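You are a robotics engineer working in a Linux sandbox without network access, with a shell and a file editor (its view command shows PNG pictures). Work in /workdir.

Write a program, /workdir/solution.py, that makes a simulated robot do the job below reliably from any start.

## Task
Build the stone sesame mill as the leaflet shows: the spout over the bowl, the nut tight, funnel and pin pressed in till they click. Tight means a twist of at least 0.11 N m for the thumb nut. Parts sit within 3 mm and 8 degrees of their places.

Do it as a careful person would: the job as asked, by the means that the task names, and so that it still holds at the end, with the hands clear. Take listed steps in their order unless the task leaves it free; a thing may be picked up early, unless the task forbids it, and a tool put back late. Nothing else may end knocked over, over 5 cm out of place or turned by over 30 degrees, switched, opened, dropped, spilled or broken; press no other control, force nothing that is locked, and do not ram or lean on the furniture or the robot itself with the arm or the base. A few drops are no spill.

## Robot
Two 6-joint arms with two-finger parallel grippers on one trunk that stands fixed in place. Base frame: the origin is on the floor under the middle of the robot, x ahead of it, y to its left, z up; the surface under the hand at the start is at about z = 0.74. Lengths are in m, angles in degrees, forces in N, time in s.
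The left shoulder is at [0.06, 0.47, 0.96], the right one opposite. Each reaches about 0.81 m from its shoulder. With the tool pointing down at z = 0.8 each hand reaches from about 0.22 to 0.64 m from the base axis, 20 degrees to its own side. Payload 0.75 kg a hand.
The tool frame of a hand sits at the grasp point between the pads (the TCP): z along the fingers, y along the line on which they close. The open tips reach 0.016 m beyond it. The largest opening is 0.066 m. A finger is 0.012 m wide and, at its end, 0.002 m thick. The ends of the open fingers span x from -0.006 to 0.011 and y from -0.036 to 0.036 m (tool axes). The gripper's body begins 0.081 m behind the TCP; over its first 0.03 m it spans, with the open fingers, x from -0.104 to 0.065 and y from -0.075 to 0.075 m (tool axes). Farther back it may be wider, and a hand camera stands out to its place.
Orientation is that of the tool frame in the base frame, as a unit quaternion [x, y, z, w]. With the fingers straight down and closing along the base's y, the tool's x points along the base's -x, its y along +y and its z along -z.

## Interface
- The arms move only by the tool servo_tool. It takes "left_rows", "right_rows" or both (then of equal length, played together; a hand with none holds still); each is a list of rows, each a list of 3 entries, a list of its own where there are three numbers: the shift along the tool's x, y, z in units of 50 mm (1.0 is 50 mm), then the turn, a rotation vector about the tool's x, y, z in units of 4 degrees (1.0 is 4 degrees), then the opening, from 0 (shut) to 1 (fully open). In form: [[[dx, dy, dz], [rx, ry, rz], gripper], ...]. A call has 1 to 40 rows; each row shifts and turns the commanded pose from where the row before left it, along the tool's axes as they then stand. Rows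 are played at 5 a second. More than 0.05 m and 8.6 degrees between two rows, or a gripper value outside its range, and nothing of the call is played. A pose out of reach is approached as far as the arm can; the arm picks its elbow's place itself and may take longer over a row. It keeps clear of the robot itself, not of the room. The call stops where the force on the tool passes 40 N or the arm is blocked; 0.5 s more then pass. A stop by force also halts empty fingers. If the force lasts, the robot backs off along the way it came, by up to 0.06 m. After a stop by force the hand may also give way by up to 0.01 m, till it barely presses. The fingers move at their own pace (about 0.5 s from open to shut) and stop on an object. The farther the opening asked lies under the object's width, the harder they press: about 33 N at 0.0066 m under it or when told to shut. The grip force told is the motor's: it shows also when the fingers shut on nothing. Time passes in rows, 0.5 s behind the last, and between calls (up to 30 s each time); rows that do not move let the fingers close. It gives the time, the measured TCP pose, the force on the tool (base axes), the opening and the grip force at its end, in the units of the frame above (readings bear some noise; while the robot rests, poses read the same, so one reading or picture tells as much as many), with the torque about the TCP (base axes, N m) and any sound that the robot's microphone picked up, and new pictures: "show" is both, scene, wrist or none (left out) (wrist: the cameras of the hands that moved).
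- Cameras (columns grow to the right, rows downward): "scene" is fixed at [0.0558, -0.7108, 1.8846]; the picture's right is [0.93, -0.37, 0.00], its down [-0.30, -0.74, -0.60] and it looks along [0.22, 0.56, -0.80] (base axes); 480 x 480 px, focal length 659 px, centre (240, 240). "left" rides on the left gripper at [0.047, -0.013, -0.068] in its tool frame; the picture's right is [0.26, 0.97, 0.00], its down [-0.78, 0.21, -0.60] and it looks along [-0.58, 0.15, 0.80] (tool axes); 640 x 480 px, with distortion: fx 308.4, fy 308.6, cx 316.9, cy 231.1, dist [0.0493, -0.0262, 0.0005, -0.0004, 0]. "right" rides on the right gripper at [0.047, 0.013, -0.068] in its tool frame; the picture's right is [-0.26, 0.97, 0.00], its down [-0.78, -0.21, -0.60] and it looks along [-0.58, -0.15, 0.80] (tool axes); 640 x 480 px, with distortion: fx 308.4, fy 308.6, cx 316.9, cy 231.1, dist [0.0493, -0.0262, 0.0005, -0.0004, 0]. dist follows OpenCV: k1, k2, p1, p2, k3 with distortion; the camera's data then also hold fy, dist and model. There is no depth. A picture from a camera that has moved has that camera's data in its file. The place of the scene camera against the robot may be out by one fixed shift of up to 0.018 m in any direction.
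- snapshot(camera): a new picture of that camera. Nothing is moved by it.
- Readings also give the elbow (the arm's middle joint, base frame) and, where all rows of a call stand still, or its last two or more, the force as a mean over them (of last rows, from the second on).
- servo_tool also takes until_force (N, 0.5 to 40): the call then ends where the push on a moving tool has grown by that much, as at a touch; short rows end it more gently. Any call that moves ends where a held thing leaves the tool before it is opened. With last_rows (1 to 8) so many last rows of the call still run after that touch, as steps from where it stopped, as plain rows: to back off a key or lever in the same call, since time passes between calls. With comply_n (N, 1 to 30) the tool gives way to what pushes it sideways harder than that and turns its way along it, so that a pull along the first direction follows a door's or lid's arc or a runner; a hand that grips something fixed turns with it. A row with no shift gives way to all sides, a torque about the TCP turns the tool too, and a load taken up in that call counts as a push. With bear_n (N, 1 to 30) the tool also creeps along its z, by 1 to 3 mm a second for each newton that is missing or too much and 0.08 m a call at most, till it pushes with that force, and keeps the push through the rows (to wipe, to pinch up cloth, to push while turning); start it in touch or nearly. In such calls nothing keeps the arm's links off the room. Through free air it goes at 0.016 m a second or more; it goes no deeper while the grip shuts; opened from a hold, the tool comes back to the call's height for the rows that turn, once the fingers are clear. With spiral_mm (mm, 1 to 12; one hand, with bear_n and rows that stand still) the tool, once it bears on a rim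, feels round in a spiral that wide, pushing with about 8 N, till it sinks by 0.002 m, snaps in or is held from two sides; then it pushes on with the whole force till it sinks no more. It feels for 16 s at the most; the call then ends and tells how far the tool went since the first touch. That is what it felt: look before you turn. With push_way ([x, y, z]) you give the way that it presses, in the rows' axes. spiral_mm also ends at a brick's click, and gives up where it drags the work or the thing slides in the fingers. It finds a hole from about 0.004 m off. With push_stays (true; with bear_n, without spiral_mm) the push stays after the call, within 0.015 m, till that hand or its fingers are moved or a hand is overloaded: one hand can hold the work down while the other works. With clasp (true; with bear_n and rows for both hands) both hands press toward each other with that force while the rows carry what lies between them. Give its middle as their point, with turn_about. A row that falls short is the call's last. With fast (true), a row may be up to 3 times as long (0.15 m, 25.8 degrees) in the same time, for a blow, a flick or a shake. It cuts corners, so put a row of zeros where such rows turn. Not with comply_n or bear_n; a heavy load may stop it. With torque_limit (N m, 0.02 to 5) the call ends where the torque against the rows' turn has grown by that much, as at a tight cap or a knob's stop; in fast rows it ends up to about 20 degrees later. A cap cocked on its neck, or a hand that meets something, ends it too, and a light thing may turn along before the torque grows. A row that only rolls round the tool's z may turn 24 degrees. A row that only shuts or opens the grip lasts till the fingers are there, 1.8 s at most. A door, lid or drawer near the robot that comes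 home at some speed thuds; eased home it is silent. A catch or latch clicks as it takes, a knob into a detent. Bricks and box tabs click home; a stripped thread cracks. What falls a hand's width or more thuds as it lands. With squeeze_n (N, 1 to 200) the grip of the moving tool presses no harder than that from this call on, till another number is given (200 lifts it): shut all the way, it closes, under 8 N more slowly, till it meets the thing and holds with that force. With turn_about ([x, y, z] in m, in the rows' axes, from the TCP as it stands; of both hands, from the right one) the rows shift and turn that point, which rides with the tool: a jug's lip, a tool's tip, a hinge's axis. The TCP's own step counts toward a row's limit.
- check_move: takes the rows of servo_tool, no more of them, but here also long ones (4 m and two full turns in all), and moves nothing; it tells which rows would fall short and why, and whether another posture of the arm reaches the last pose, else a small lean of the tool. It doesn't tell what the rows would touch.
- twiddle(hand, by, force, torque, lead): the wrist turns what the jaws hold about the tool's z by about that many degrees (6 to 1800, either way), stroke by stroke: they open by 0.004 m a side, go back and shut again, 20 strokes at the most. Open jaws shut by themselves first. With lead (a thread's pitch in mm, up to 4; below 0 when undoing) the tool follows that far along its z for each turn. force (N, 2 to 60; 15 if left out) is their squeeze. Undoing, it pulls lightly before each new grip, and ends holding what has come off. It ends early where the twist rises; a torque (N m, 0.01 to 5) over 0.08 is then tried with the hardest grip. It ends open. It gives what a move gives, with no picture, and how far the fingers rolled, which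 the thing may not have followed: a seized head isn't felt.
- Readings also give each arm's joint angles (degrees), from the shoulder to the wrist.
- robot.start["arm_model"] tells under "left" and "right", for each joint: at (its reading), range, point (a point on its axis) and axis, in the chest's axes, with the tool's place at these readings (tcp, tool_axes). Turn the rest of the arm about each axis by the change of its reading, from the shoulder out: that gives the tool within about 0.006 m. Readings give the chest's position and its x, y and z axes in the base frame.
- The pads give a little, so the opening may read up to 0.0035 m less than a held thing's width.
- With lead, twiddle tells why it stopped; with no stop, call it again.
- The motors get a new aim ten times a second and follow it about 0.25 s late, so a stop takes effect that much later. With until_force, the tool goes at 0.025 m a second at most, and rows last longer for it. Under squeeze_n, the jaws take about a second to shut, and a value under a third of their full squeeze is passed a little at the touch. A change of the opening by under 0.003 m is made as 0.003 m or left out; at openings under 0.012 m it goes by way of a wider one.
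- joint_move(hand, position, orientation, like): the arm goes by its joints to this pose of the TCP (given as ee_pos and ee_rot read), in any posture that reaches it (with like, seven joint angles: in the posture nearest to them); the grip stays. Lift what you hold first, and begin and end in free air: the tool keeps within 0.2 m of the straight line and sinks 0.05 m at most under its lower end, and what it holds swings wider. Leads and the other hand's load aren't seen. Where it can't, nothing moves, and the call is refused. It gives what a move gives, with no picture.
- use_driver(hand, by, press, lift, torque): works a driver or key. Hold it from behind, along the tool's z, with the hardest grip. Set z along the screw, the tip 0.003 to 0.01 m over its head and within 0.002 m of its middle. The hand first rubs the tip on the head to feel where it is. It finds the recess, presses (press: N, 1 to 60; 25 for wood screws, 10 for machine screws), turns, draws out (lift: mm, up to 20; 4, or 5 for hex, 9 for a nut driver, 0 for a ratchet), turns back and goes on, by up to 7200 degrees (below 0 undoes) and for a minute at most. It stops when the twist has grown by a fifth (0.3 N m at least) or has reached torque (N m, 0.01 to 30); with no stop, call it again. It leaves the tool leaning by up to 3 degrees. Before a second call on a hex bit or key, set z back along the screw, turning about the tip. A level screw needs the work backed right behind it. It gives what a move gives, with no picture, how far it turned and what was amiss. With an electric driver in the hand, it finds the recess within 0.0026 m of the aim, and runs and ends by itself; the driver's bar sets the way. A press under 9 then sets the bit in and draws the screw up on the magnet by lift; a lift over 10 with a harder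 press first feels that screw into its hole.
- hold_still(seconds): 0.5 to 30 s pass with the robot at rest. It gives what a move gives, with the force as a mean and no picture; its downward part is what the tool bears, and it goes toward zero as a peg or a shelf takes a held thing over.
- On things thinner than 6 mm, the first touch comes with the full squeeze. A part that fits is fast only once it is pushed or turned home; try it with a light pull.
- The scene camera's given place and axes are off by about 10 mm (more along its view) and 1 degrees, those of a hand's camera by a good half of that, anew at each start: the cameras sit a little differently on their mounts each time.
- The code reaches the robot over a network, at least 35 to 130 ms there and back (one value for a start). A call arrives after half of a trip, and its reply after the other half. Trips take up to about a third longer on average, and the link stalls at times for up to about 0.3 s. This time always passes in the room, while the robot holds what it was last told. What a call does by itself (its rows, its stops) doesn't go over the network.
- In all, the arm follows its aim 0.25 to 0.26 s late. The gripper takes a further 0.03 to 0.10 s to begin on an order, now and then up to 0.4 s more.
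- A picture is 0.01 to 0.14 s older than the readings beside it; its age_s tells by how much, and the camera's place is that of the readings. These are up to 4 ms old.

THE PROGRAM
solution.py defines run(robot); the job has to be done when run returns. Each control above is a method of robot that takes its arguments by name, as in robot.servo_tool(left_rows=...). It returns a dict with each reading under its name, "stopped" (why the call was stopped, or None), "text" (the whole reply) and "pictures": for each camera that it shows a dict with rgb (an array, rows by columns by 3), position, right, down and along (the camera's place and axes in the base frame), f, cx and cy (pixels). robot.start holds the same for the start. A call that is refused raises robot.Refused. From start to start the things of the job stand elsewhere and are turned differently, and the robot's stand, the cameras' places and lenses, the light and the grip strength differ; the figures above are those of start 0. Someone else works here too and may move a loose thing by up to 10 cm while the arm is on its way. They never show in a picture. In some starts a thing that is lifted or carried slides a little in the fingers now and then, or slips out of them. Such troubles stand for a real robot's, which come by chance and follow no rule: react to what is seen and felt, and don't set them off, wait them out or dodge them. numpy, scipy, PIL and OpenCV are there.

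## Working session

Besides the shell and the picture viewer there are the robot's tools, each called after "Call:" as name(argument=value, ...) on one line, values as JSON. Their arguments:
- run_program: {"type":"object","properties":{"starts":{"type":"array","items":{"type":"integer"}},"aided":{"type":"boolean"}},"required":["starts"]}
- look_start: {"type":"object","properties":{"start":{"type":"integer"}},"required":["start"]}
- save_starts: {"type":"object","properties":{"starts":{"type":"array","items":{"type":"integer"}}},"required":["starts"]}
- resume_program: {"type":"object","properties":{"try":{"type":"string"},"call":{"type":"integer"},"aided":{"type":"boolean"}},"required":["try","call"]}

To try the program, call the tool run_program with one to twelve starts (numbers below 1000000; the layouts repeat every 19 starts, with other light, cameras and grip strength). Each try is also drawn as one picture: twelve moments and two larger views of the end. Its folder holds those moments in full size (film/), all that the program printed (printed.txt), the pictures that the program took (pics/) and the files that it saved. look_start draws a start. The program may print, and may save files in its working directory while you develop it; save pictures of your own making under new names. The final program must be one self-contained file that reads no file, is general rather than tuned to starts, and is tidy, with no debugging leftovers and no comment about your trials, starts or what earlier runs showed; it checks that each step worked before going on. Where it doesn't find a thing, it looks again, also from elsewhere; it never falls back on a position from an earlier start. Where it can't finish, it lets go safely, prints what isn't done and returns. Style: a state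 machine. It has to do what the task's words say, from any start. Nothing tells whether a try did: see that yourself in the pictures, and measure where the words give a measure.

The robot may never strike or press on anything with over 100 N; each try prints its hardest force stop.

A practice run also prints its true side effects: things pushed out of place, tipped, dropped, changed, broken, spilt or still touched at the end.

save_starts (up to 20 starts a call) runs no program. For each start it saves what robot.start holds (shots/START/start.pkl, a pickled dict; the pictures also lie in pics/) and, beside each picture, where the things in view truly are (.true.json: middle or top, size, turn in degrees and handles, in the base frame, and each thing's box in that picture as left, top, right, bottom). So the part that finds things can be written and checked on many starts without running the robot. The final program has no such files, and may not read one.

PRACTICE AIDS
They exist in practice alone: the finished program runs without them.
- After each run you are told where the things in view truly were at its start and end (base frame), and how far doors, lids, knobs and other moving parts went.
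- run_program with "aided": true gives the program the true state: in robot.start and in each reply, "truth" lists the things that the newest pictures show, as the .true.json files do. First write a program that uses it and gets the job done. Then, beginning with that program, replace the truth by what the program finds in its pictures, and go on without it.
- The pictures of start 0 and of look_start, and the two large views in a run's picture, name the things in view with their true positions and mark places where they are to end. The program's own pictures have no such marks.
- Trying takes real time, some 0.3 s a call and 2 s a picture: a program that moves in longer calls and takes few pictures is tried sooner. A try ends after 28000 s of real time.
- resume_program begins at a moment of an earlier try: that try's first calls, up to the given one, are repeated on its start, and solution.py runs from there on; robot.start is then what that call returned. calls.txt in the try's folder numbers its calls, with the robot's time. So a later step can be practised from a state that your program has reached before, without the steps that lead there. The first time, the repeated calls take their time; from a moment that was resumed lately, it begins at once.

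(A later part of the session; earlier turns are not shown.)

```bash
cd /workdir; head -60 runs/033_start52/log.txt | cut -c1-260; echo ......; head -45 runs/033_start56/log.txt | cut -c1-260
```

```text
SURVEY  n 0 t 0
   refit base sup 0.06 n 589 moved [-0.8  1.  -0.7] [ 0.  -0.   0.4]
   find fittings board [([0.454, -0.267, 0.743], 1.076, 0.41, 0.429)] None
   find millstone board [([0.443, 0.346, 0.744], 0.624, 0.58, 0.456), ([0.386, 0.345, 0.743], 0.263, 0.38, 0.197)] None
   find catch pan [([0.39, 0.37, 0.758], 0.881, 0.64, 0.596)] [0.386, 0.355, 0.756]
   find runner stone [([0.52, 0.286, 0.773], 0.87, 0.62, 0.58), ([0.575, 0.418, 0.768], 0.378, 0.33, 0.204)] [0.515, 0.284, 0.769]
   find furrowed stone [([0.575, 0.418, 0.77], 0.355, 0.49, 0.29)] [0.57, 0.417, 0.766]
   find bowl [([0.333, -0.361, 0.766], 0.909, 0.67, 0.64)] [0.326, -0.329, 0.765]
   find funnel [([0.466, -0.456, 0.754], 0.101, 0.62, 0.198), ([0.333, -0.169, 0.756], 0.069, 0.16, 0.043), ([0.469, 0.342, 0.758], 0.047, 0.18, 0.038)] [0.468, -0.408, 0.752]
   find wooden grip [([0.497, -0.342, 0.773], 0.685, 0.64, 0.53)] [0.487, -0.292, 0.771]
   find brass collar [([0.319, -0.168, 0.752], 0.865, 0.49, 0.458)] [0.29, -0.14, 0.75]
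   find thumb nut [([0.461, -0.175, 0.758], 0.866, 0.55, 0.508)] [0.431, -0.13, 0.756]
   find handle pin [([0.485, -0.239, 0.756], 0.431, 0.58, 0.379)] [0.463, -0.191, 0.756]
CHOOSE  n 53 t 176
LOCATE bowl n 53 t 176
   inspect bowl right sup 0.62 moved [ 0.4 -0.3 -0.4] tilt 1 yaw -0.0  hover -1.8 [ 0.3337 -0.3608  0.7658] [0.326, -0.329, 0.765] -43.0
PLAN bowl n 58 t 193
   move 5.9 right True lean 20 [ 0.7  1.3 36.8]
AIM bowl n 58 t 195
   refit base sup 0.06 n 193 moved [1.7 0.9 0.3] [ 0.  -0.  -0.1]
TROUBLE the base isn't where it was
RECOVER bowl n 62 t 202
CHOOSE bowl n 62 t 202
FIND_MILL bowl n 62 t 203
   refit base sup 0.29 n 627 moved [0.1 0.4 0.2] [-0.  -0.1  0.2]
CHOOSE bowl n 113 t 294
LOCATE bowl n 113 t 294
   inspect bowl right sup 0.60 moved [-0.2  0.1  0.1] tilt 1 yaw -0.1  hover -1.7 [ 0.3335 -0.3607  0.7659] [0.326, -0.329, 0.765] -43.0
PLAN bowl n 118 t 303
   move 6.2 right True lean 0 [-2.3  1.9 36. ]
AIM bowl n 118 t 304
   refit base sup 0.06 n 188 moved [1.2 1.6 0.3] [ 0.  -0.  -0.6]
TROUBLE the base isn't where it was
RECOVER bowl n 122 t 311
CHOOSE bowl n 122 t 311
FIND_MILL bowl n 122 t 312
   refit base sup 0.29 n 625 moved [ 0.3  0.3 -0.1] [-0.  -0.1  0.2]
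CHOOSE bowl n 173 t 396
LOCATE bowl n 173 t 396
   inspect bowl right sup 0.62 moved [ 0.  -0.2  0.1] tilt 0 yaw 0.1  hover -1.6 [ 0.3335 -0.3609  0.7659] [0.326, -0.329, 0.765] -43.0
PLAN bowl n 178 t 406
   move 6.4 right True lean 0 [ 1.9  2.3 36. ]
AIM bowl n 178 t 407
   refit base sup 0.07 n 188 moved [ 0.4  0.  -0.2] [ 0.   0.  -0.3]
TROUBLE the base isn't where it was
RECOVER bowl n 182 t 416
CHOOSE bowl n 182 t 416
FIND_MILL bowl n 182 t 416
   refit base sup 0.29 n 628 moved [0.1 0.5 0. ] [-0.  -0.1  0.2]
CHOOSE bowl n 233 t 500
LOCATE bowl n 233 t 500
   inspect bowl right sup 0.59 moved [ 0.3 -0.  -0. ] tilt 1 yaw -0.0  hover -1.7 [ 0.3338 -0.361   0.7659] [0.326, -0.329, 0.765] -43.0
PLAN bowl n 238 t 508
   move 6.6 right True lean 0 [-3.  -0.5 36. ]
AIM bowl n 238 t 509
   refit base sup 0.07 n 186 moved [-0.6 -0.3  0.4] [ 0.   0.1 -0.2]
TROUBLE the base isn't where it was
RECOVER bowl n 242 t 517
CHOOSE bowl n 242 t 517
FIND_MILL bowl n 242 t 517
......
SURVEY  n 0 t 0
   refit base sup 0.09 n 746 moved [1.9 1.7 0.9] [-0.1  0.   0.6]
   find fittings board [([0.451, -0.292, 0.748], 1.129, 0.34, 0.361), ([0.445, 0.285, 0.741], 0.46, 0.14, 0.095)] None
   find millstone board [([0.445, 0.28, 0.733], 0.562, 0.42, 0.312), ([0.382, 0.272, 0.734], 0.233, 0.22, 0.105)] None
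   find catch pan [([0.391, 0.297, 0.748], 0.815, 0.54, 0.491)] [0.393, 0.271, 0.756]
   find runner stone [([0.558, 0.228, 0.758], 0.486, 0.46, 0.322), ([0.578, 0.402, 0.755], 0.22, 0.29, 0.137)] [0.556, 0.208, 0.769]
   find furrowed stone [([0.579, 0.402, 0.756], 0.332, 0.45, 0.26)] [0.584, 0.382, 0.765]
   find bowl [([0.34, -0.024, 0.767], 0.33, 0.55, 0.316)] [0.358, -0.041, 0.757]
   find funnel [([0.535, -0.45, 0.761], 0.301, 0.57, 0.31)] [0.529, -0.476, 0.752]
   find wooden grip [([0.486, -0.373, 0.779], 0.628, 0.61, 0.482)] [0.485, -0.397, 0.771]
   find brass collar [([0.357, -0.501, 0.753], 0.686, 0.48, 0.398)] [0.349, -0.517, 0.746]
   find thumb nut [([0.498, -0.197, 0.765], 0.756, 0.44, 0.379)] [0.505, -0.223, 0.756]
   find handle pin [([0.494, -0.327, 0.759], 0.364, 0.5, 0.301), ([0.562, 0.449, 0.754], 0.204, 0.3, 0.133), ([0.225, 0.202, 0.751], 0.173, 0.3, 0.123), ([0.585, 0.453, 0.752], 0.175, 0.21, 0.087)] [0.491, -0.354, 0.756]
CHOOSE  n 53 t 172
LOCATE bowl n 53 t 172
   inspect bowl right sup 0.43 moved [ 1.3  0.1 -0.1] tilt 2 yaw 59.5  hover 8.4 [ 0.3413 -0.0239  0.767 ] [0.358, -0.041, 0.757] 140.0
PLAN bowl n 58 t 191
   move 5.9 right True lean 28 [ 0.7  0.4 36.9]
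AIM bowl n 58 t 192
   refit base sup 0.08 n 133 moved [2.8 1.1 0.9] [-0.  -0.   0.4]
TROUBLE the base isn't where it was
RECOVER bowl n 62 t 200
CHOOSE bowl n 62 t 200
FIND_MILL bowl n 62 t 200
   refit base sup 0.13 n 704 moved [ 0.8 -0.3  0.4] [-0.  -0.   0.7]
TROUBLE the base isn't found
RECOVER bowl n 113 t 285
CHOOSE bowl n 114 t 286
FIND_MILL bowl n 114 t 286
   refit base sup 0.11 n 700 moved [ 1.8 -0.8  0.2] [ 0. -0.  0.]
TROUBLE the base isn't found
RECOVER bowl n 165 t 370
CHOOSE bowl n 166 t 372
FIND_MILL bowl n 166 t 372
   refit base sup 0.12 n 706 moved [ 1.  -1.1  0.3] [-0.  -0.   0.6]
TROUBLE the base isn't found
RECOVER bowl n 217 t 456
CHOOSE bowl n 218 t 458
FIND_MILL bowl n 218 t 458
   refit base sup 0.11 n 696 moved [ 2.2 -1.4  0.3] [ 0.  -0.  -0.3]
TROUBLE the base isn't found
RECOVER bowl n 269 t 538
CHOOSE bowl n 270 t 539
FIND_MILL bowl n 270 t 539
   refit base sup 0.12 n 700 moved [ 0.9 -0.8  0.4] [-0.  -0.   0.3]
```

```bash
cd /workdir; cat src/35_calib.py src/30_view.py; cat w/L.py
```

```text
# ---------------------------------------------------------------- self-calibration

ERROR_SPREAD = np.array([1.5, 0.4, 0.5, 3.5, 1.5, 2.5, 4.0, 4.0, 4.0, 0.35, 0.35, 0.35, 0.5, 0.5, 0.5])
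VIEW_SPREAD = np.array([0.2 * MM] * 3 + [np.radians(0.03)] * 3)


def feature_tracks(views, gate):
    """Surface marks seen in several views, as lists of (view number, ray at unit depth).

    Two rays may miss each other by the angle `gate`; a wide gate needs the pictures' own geometry to agree.
    """
    rays, marks = zip(*(view.features for view in views))
    cameras = [view.camera for view in views]
    directions = [unit(np.c_[r, np.ones(len(r))] @ c.R.T).astype(np.float32) for r, c in zip(rays, cameras)]
    parent = {}

    def root(node):
        while parent.setdefault(node, node) != node:
            node = parent[node]
        return node

    for i, j in itertools.combinations(range(len(views)), 2):
        if min(len(rays[i]), len(rays[j])) < 20:
            continue
        baseline = unit(cameras[j].p - cameras[i].p).astype(np.float32)
        gap = 1 - marks[i] @ marks[j].T
        gap[np.abs(directions[i] @ np.cross(directions[j], baseline).T) > np.radians(gate)] = 1
        gap[(directions[i] @ baseline)[:, None] < directions[j] @ baseline - np.radians(gate)] = 1
        rows, best = np.arange(len(gap)), gap.argmin(1)
        nearest, mutual = gap[rows, best], gap.argmin(0)[best] == rows
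        gap[rows, best] = 1
        pairs = np.c_[rows, best][mutual & (nearest < 0.65 * gap.min(1)) & (nearest < 0.075)]
        if gate > 2 and len(pairs) >= 12:
            _, agree = cv2.findEssentialMat(rays[i][pairs[:, 0]], rays[j][pairs[:, 1]], np.eye(3),
                                            cv2.USAC_DEFAULT, 0.999, 0.003, 400)
            pairs = pairs[agree.ravel() > 0] if agree is not None else []
        if len(pairs) >= (11 if gate > 2 else 4):
            for a, b in pairs:
                parent[root((i, a))] = root((j, b))
    groups = {}
    for node in list(parent):
        groups.setdefault(root(node), []).append(node)
    return [[(i, rays[i][k]) for i, k in group] for group in groups.values()
            if len({i for i, _ in group}) == len(group)]


def triangulate(cameras, track):
    normal, target = np.zeros((3, 3)), np.zeros(3)
    for i, ray in track:
        direction = unit(cameras[i].R @ np.r_[ray, 1.0])
        across = np.eye(3) - np.outer(direction, direction)
        normal += across
        target += across @ cameras[i].p
    return np.linalg.solve(normal, target) if np.linalg.eigvalsh(normal)[0] > 0.005 else None


def calibrate(arms, views, gate):
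    """Bundle adjustment for both arms' joint offsets and camera mounts.

    Returns the median miss in pixels and the places of the surface marks.
    """
    cameras = [view.camera for view in views]
    points, seen = [], []
    for track in feature_tracks(views, gate):
        point = triangulate(cameras, track)
        if point is not None and all(0.06 < cameras[i].local(point)[2] < 2.0 for i, _ in track):
            seen += [(i, len(points), *ray) for i, ray in track]
            points.append(point)
    if len(points) < 60:
        return np.inf, np.zeros((0, 3))
    points, seen = np.array(points), np.array(seen)
    shot, mark, rays = seen[:, 0].astype(int), seen[:, 1].astype(int), seen[:, 2:]
    count, focal = len(views), views[0].K[0, 0]
    spread = np.r_[ERROR_SPREAD, ERROR_SPREAD, np.tile(VIEW_SPREAD, count)]
    state = np.r_[arms[0].errors, arms[1].errors, np.zeros(6 * count)]
    for step in range(22 if gate > 2 else 10):
        places, axes, chain = [], [], np.zeros((6 * count, len(state)))
        for i, view in enumerate(views):
            first = 15 * arms.index(view.arm)
            errors, own = state[first:first + 15], state[30 + 6 * i:36 + 6 * i]
            camera, *nudged = [view.arm.tool_at(view.q, e) @ view.arm.camera_mount(e)
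                               for e in np.vstack([errors, errors + 0.01 * np.eye(15)])]
            chain[6 * i:6 * i + 6, first:first + 15] = np.array(
                [np.r_[n.p - camera.p, np.radians(turn_of(n.R @ camera.R.T))] for n in nudged]).T / 0.01
            chain[6 * i:6 * i + 6, 30 + 6 * i:36 + 6 * i] = np.eye(6)
            places.append(camera.p + own[:3])
            axes.append(turn(np.degrees(own[3:])) @ camera.R)
        offset, axes = points[mark] - np.array(places)[shot], np.array(axes)[shot]
        local = np.einsum("nji,nj->ni", axes, offset)
        depth = np.maximum(local[:, 2:], 0.03)
        miss = (local[:, :2] / depth - rays) * focal
        slope = np.concatenate([np.broadcast_to(np.eye(2), (len(miss), 2, 2)), -(local[:, :2] / depth)[..., None]], 2)
        by_point = focal / depth[..., None] * slope @ axes.transpose(0, 2, 1)
        by_view = np.concatenate([-by_point, np.cross(offset[:, None], by_point) * -1], 2)
        weight = 1 / (1 + (miss ** 2).sum(1) / max(0.5, 3 * gate * 0.7 ** step) ** 2) / 0.5 ** 2
        point_block, view_block = np.tile(np.eye(3), (len(points), 1, 1)), np.zeros((count, 6, 6))
        point_pull, view_pull = np.zeros((len(points), 3)), np.zeros((count, 6))
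        mixed = np.zeros((count, len(points), 6, 3))
        np.add.at(point_block, mark, np.einsum("n,nki,nkj->nij", weight, by_point, by_point))
        np.add.at(view_block, shot, np.einsum("n,nki,nkj->nij", weight, by_view, by_view))
        np.add.at(point_pull, mark, np.einsum("n,nki,nk->ni", weight, by_point, miss))
        np.add.at(view_pull, shot, np.einsum("n,nki,nk->ni", weight, by_view, miss))
        mixed[shot, mark] = np.einsum("n,nki,nkj->nij", weight, by_view, by_point)
        point_inverse = np.linalg.inv(point_block)
        flat, reduced = [m.transpose(0, 2, 1, 3).reshape(6 * count, -1) for m in (mixed, mixed @ point_inverse)]
        normal = chain.T @ (block_diag(*view_block) - reduced @ flat.T) @ chain + np.diag(spread ** -2)
        pull = chain.T @ (view_pull.ravel() - reduced @ point_pull.ravel()) + state / spread ** 2
        change = -np.linalg.solve(normal, pull)
        state = state + change
        points -= np.einsum("nij,nj->ni", point_inverse, point_pull + (flat.T @ chain @ change).reshape(-1, 3))
    arms[0].errors, arms[1].errors = state[:15], state[15:30]
    return np.median(np.linalg.norm(miss, axis=1)), points


# ---------------------------------------------------------------- pictures

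# Cross-sections of one finger in mm: tool z, least and greatest x, inner and outer y from the pad's face.
FINGER = np.array([[16.5, -2.5, 9, 0, 2.5], [0, -7, 13.5, 0.5, 10], [-20, -13, 19.5, 2, 22],
                   [-40, -19, 26, 3, 42], [-50, -22, 31, 4, 52], [-62, -26, 30, 5, 52]])


def finger_corners(width, depths):
    """Corners of both fingers' cross-sections at the given tool z (mm): finger, depth, corner, xyz."""
    x0, x1, y0, y1 = (np.interp(-depths, -FINGER[:, 0], column) for column in FINGER[:, 1:].T)
    corners = [(x0, y0), (x1, y0), (x0, y1), (x1 - 0.1 * (y1 - y0), y1)]
    one = np.stack([np.c_[x, y, depths] for x, y in corners], 1) * MM + [0, width / 2, 0]
    return np.stack([one, one * [1, -1, 1]])


class View:
    """A hand camera's picture with the lens distortion removed, and where it was taken."""

    def __init__(self, arm, picture):
        self.arm, self.width = arm, arm.width
        self.K = np.array([[picture["f"], 0, picture["cx"] - 0.5], [0, picture["fy"], picture["cy"] - 0.5], [0, 0, 1]])
        maps = cv2.initUndistortRectifyMap(self.K, np.array(picture["dist"]), None, self.K,
                                           picture["rgb"].shape[1::-1], cv2.CV_32FC1)
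        self.rgb = cv2.remap(np.ascontiguousarray(picture["rgb"]), *maps, cv2.INTER_CUBIC,
                             borderMode=cv2.BORDER_REPLICATE)
        given = Pose(picture["position"] - arm.picture_shift, camera_axes(picture))
        self.q = inverse(arm.side, given @ arm.mount.inverse())

    @property
    def tool(self):
        return self.arm.tool_at(self.q)

    @property
    def camera(self):
        return self.tool @ self.arm.camera_mount()

    def pixels(self, in_camera):
        depth = np.maximum(in_camera[..., 2:], 0.005)
        return in_camera[..., :2] / depth * self.K.diagonal()[:2] + self.K[:2, 2]

    def project(self, points):
        return self.pixels(self.camera.local(points))

    def finger_mask(self, margin):
        mask = np.zeros(self.rgb.shape[:2], np.uint8)
        depths = np.linspace(FINGER[0, 0], FINGER[-1, 0], 17)
        for finger in self.pixels(self.arm.camera_mount().local(finger_corners(self.width, depths))):
            for near, far in zip(finger, finger[1:]):
                cv2.fillConvexPoly(mask, cv2.convexHull(np.round(np.vstack([near, far])).astype(np.int32)), 1)
        return cv2.dilate(mask, np.ones((2 * margin + 1,) * 2, np.uint8)) > 0

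    @cached_property
    def clear(self):
        """Pixels that show the room rather than the fingers or the rim left by the lens correction."""
        return np.pad(~self.finger_mask(3)[8:-8, 10:-10], ((8, 8), (10, 10)))

    @cached_property
    def features(self):
        """Rays at unit depth and descriptors of the surface marks in the picture."""
        grey = cv2.cvtColor(self.rgb, cv2.COLOR_RGB2GRAY).astype(np.float32)
        detail = grey - cv2.GaussianBlur(grey, (0, 0), 12)
        even = detail / (np.sqrt(cv2.GaussianBlur(detail ** 2, (0, 0), 12)) + 6)
        sift = cv2.SIFT_create(1200, contrastThreshold=0.025, enable_precise_upscale=True)
        free = np.pad(~self.finger_mask(22)[12:-12, 12:-12], 12).astype(np.uint8)
        spots, descriptors = sift.detectAndCompute(np.clip(128 + 50 * even, 0, 255).astype(np.uint8), free)
        if not spots:
            return np.zeros((0, 2)), None
        rays = (np.array([spot.pt for spot in spots]) - self.K[:2, 2]) / self.K.diagonal()[:2]
        return rays, np.sqrt(descriptors / descriptors.sum(1, keepdims=True))

    def shows(self, pixels, clouds=()):
        """Which pixels show the room, other than the things that these clouds of points outline."""
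        clear = self.clear.astype(np.uint8) if len(clouds) else self.clear
        for cloud in clouds:
            cv2.fillConvexPoly(clear, cv2.convexHull(np.int32(np.clip(self.project(cloud), -9999, 9999))), 0)
        column, row = np.moveaxis(np.clip(np.round(pixels), 0, np.array(self.rgb.shape[1::-1]) - 1).astype(int), -1, 0)
        return clear[row, column] > 0


def sample(image, pixels):
    """Bilinear samples of an image at an array of pixel positions with at least two leading axes."""
    flat = pixels.reshape(len(pixels), -1, 2).astype(np.float32)
    values = cv2.remap(image, flat, None, cv2.INTER_LINEAR, borderMode=cv2.BORDER_REPLICATE)
    return values.reshape(pixels.shape[:-1] + image.shape[2:])


import glob,sys
for _f in sorted(glob.glob('/workdir/src/*.py'))+['/workdir/w/dev.py']: exec(compile(open(_f).read(),_f,'exec'))
from PIL import Image, ImageDraw
def montage(ims,cols,out='/workdir/w/t0.png'):
    h=max(i.shape[0] for i in ims); w=max(i.shape[1] for i in ims); rows=(len(ims)+cols-1)//cols
    M=np.zeros((rows*h,cols*w,3),np.uint8)
    for k,i in enumerate(ims): M[k//cols*h:k//cols*h+i.shape[0],k%cols*w:k%cols*w+i.shape[1]]=i
    Image.fromarray(M).save(out)
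def facing(v,centre,half,n=400,up=UP,gamma=1.0):
    "re-rendered picture looking straight at centre, world up on top; returns image and projector"
    c=v.camera; z=unit(np.array(centre)-c.p); x=unit(np.cross(z,up)); y=np.cross(z,x); R=np.c_[x,y,z]
    f=n/2/half*np.linalg.norm(np.array(centre)-c.p); K=np.array([[f,0,n/2],[0,f,n/2],[0,0,1]])
    H=v.K@c.R.T@R@np.linalg.inv(K)
    im=cv2.warpPerspective(v.rgb,H,(n,n),flags=cv2.WARP_INVERSE_MAP|cv2.INTER_CUBIC)
    if gamma!=1: im=(255*(im/255.)**gamma).astype(np.uint8)
    def pr(P):
        L=(np.asarray(P)-c.p)@R; return L[...,:2]/L[...,2:]*f+n/2
    return im,pr
NAME={'sesame bowl':'BOWL','catch pan':'PAN','furrowed millstone':'BED','runner stone':'RUNNER','brass collar':'COLLAR','thumb nut':'NUT','copper funnel':'FUNNEL','handle pin':'PIN','wooden grip':'GRIP','mill base':'BASE'}
def overlay(v,shape,pose,half,n=480,cam=None,gamma=.75,centre=None):
    c=pose.place([0,0,shape.height/2]) if centre is None else centre
    im,pr=facing(v,c,half,n,gamma=gamma); im=im.copy()
    P,T,w=shape.edges(pose.local(v.camera.p),half/22); P=pose.place(P); ok=v.shows(v.project(P))
    for p,o in zip(pr(P),ok):
        if np.abs(p).max()<5000: cv2.circle(im,(int(p[0]*16),int(p[1]*16)),14,(0,255,0) if o else (255,0,0),-1,cv2.LINE_AA,4)
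    return im
def sees(v,p,dmax=.35):
    L=v.camera.local(p); return L[2]>.03 and np.linalg.norm(L)<dmax and v.shows(v.pixels(L))
def tilt_of(pose): return angle_between(pose.axis,UP)
def truth_fit(n,t,V,dmax=.42):
    sh=globals()[NAME[n]]; c=np.array(t['centre'])
    if n=='catch pan': c=c-about_z(t['yaw'])[:,0]*.014
    vs=[v for v in V if sees(v,c,dmax)]; best=None
    for az in (range(0,360,30) if t['tilt']>3 else [0]):
        R=about_z(az)@about_y(t['tilt']) if t['tilt']>3 else about_z(t['yaw']); g=Pose(c-R[:,2]*sh.height/2,R)
        if not vs: return None,vs,None
        f=fit_shape(sh,g,in_room(vs),freedom(3,2,1,8 if t['tilt']>3 else 1,UP) if t['tilt']<=3 else freedom(3,2,4,10))
        if best is None or f.support>best.support: best=f
    return best,vs,(best.pose.place([0,0,sh.height/2])-c)*1e3
def truth_report(V,T):
    for n in NAME:
        if n in T and n not in('mill base','handle pin','copper funnel'):
            f,vs,d=truth_fit(n,T[n],V)
            if f: print('    %-20s'%n,T[n]['centre'],len(vs),'sup %.2f'%f.support,d.round(1))
SV={**{s:f'/workdir/w/sv{s}.pkl' for s in (0,1,5)},**{s:f'/workdir/runs/012_start{s}/v.pkl' for s in (2,3,4,6,7,8,9,10)}}
def tune(build,par,cases,keys=None,steps=(1,.5,.25),spread=None,rounds=2):
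    "cases: [pose, views]; coordinate ascent on support"
    spread=freedom(.6,.6,.4,.6) if spread is None else spread
    def ev(p,keep=False):
        sh=build(**p); s=0
        for c in cases:
            f=fit_shape(sh,c[0],in_room(c[1]),spread,searches=0); s+=f.support
            if keep: c[0]=f.pose
        return s/len(cases)
    ev(par,True); best=ev(par); print('start %.3f'%best)
    for st in steps:
        for r in range(rounds):
            for k in keys or par:
                for d in (st,-st):
                    while True:
                        p=dict(par); p[k]+=d; s=ev(p)
                        if s>best+.0005: par,best=p,s
                        else: break
            ev(par,True); best=ev(par)
        print('%.3f'%best,{k:round(v,2) for k,v in par.items()})
    return par
def picviews(run,arms,lo,hi):
    import json,os
    out=[]
    for f in glob.glob(f'/workdir/runs/{run}/pics/*.png'):
        n,side=os.path.basename(f)[:-4].split('_')
        if lo<=int(n)<=hi and side!='scene':
            d=json.load(open(f[:-4]+'.json')); d['rgb']=np.array(Image.open(f).convert('RGB')); d['position']=np.array(d['position'])
            a=arms[side]; a.width=.066; out.append((int(n),View(a,d)))
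    return [v for n,v in sorted(out,key=lambda e:e[0])]
```

```bash
cd /workdir; ls runs/033_start52 | head -20; ls runs/033_start52/pics | head -40; head -5 runs/033_start52/calls.txt; for s in 50 51 53 54 55 57 58 59 60 62; do echo == $s; head -13 runs/033_start$s/log.txt | grep -E 'refit|bowl|funnel|pan' | cut -c1-200; done
```

```text
calls.txt
ck
film
film.png
log.txt
pics
printed.txt
solution.py
survey.pkl
v.pkl
000_left.json
000_left.png
000_right.json
000_right.png
000_scene.json
000_scene.png
006_left.json
006_left.png
009_left.json
009_left.png
011_left.json
011_left.png
014_left.json
014_left.png
016_left.json
016_left.png
019_left.json
019_left.png
021_left.json
021_left.png
024_left.json
024_left.png
026_left.json
026_left.png
030_right.json
030_right.png
033_right.json
033_right.png
035_right.json
035_right.png
038_right.json
038_right.png
040_right.json
040_right.png
043_right.json
043_right.png
046_right.json
046_right.png
048_right.json
048_right.png
1 0.8 s joint_move
2 4.5 s servo_tool
3 5.3 s joint_move
4 7.7 s servo_tool
5 7.7 s snapshot
== 50
   refit base sup 0.46 n 706 moved [ 0.3 -0.4 -0. ] [ 0. -0.  0.]
   find catch pan [([0.405, 0.375, 0.756], 0.858, 0.63, 0.584)] [0.4, 0.365, 0.756]
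   find bowl [([0.325, 0.016, 0.756], 0.375, 0.62, 0.38)] [0.324, 0.019, 0.757]
   find funnel [([0.582, -0.229, 0.758], 0.291, 0.17, 0.094)] [0.607, -0.231, 0.756]
== 51
   refit base sup 0.44 n 696 moved [0.  0.5 0.1] [0.  0.1 0.1]
   find catch pan [([0.459, 0.386, 0.755], 0.825, 0.6, 0.546)] [0.453, 0.376, 0.756]
   find bowl [([0.383, -0.39, 0.756], 0.308, 0.65, 0.358)] [0.385, -0.387, 0.757]
   find funnel [([0.425, -0.241, 0.759], 0.341, 0.54, 0.318)] [0.426, -0.238, 0.76]
== 53
   refit base sup 0.44 n 704 moved [-0.  -0.7  0. ] [-0.2  0.  -0.1]
   find catch pan [([0.359, 0.198, 0.756], 0.739, 0.54, 0.464)] [0.359, 0.211, 0.756]
   find bowl [([0.41, -0.531, 0.76], 0.437, 0.59, 0.39)] [0.408, -0.533, 0.757]
   find funnel [([0.574, -0.366, 0.764], 0.315, 0.45, 0.252), ([0.543, -0.367, 0.762], 0.295, 0.15, 0.084)] [0.573, -0.369, 0.76]
== 54
   refit base sup 0.42 n 683 moved [ 0.5 -0.  -0. ] [-0.  -0.   0.1]
   find catch pan [([0.402, 0.409, 0.756], 0.858, 0.53, 0.491)] [0.399, 0.395, 0.756]
   find bowl [([0.387, -0.415, 0.758], 0.355, 0.56, 0.334)] [0.385, -0.414, 0.757]
   find funnel [([0.608, 0.034, 0.758], 0.197, 0.16, 0.069)] [0.625, 0.031, 0.752]
== 55
   refit base sup 0.53 n 635 moved [-0.  -0.1 -0.6] [-0.1 -0.   0.1]
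   find catch pan [([0.354, 0.397, 0.755], 0.816, 0.67, 0.608)] [0.352, 0.382, 0.756]
   find bowl [([0.572, -0.169, 0.766], 0.852, 0.71, 0.658)] [0.571, -0.169, 0.765]
   find funnel [([0.5, -0.401, 0.754], 0.25, 0.71, 0.356)] [0.5, -0.401, 0.752]
== 57
   refit base sup 0.46 n 621 moved [ 0.2  0.3 -0.6] [ 0.2 -0.1  0.1]
   find catch pan [([0.356, 0.325, 0.758], 0.908, 0.56, 0.533)] [0.354, 0.315, 0.756]
   find bowl [([0.37, -0.092, 0.765], 0.998, 0.59, 0.594)] [0.37, -0.089, 0.765]
   find funnel [([0.599, -0.069, 0.758], 0.23, 0.18, 0.086)] [0.613, -0.073, 0.752]
== 58
   refit base sup 0.47 n 705 moved [ 0.1  0.1 -0.4] [-0.2  0.1 -0.2]
   find catch pan [([0.418, 0.195, 0.753], 0.869, 0.55, 0.513)] [0.413, 0.204, 0.756]
   find bowl [([0.588, -0.266, 0.765], 1.32, 0.66, 0.76)] [0.583, -0.271, 0.765]
   find funnel [([0.504, -0.272, 0.76], 0.248, 0.5, 0.251)] [0.499, -0.276, 0.76]
== 59
   refit base sup 0.42 n 692 moved [ 0.3 -1.2 -0.5] [-0.   0.1  0. ]
   find catch pan [([0.442, 0.349, 0.754], 0.875, 0.52, 0.485)] [0.439, 0.331, 0.756]
   find bowl [([0.392, 0.134, 0.756], 0.371, 0.55, 0.338)] [0.388, 0.13, 0.757]
   find funnel [([0.583, -0.154, 0.76], 0.372, 0.49, 0.299)] [0.577, -0.16, 0.76]
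== 60
   refit base sup 0.45 n 722 moved [ 0.7 -0.6 -0.3] [ 0.1 -0.2 -0.3]
   find catch pan [([0.32, 0.359, 0.757], 0.733, 0.55, 0.474)] [0.324, 0.344, 0.756]
   find bowl [([0.258, 0.041, 0.758], 0.371, 0.43, 0.263)] [0.26, 0.041, 0.757]
   find funnel [([0.269, -0.096, 0.754], 0.305, 0.64, 0.353)] [0.27, -0.095, 0.752]
== 62
   refit base sup 0.43 n 643 moved [ 0.2  0.7 -1.7] [ 0.2 -0.1  0.2]
   find catch pan [([0.396, 0.393, 0.759], 0.85, 0.52, 0.476)] [0.398, 0.376, 0.756]
   find bowl [([0.614, -0.204, 0.763], 0.289, 0.45, 0.243)] [0.607, -0.211, 0.761]
   find funnel [([0.3, -0.014, 0.753], 0.269, 0.52, 0.272)] [0.296, -0.018, 0.752]
```

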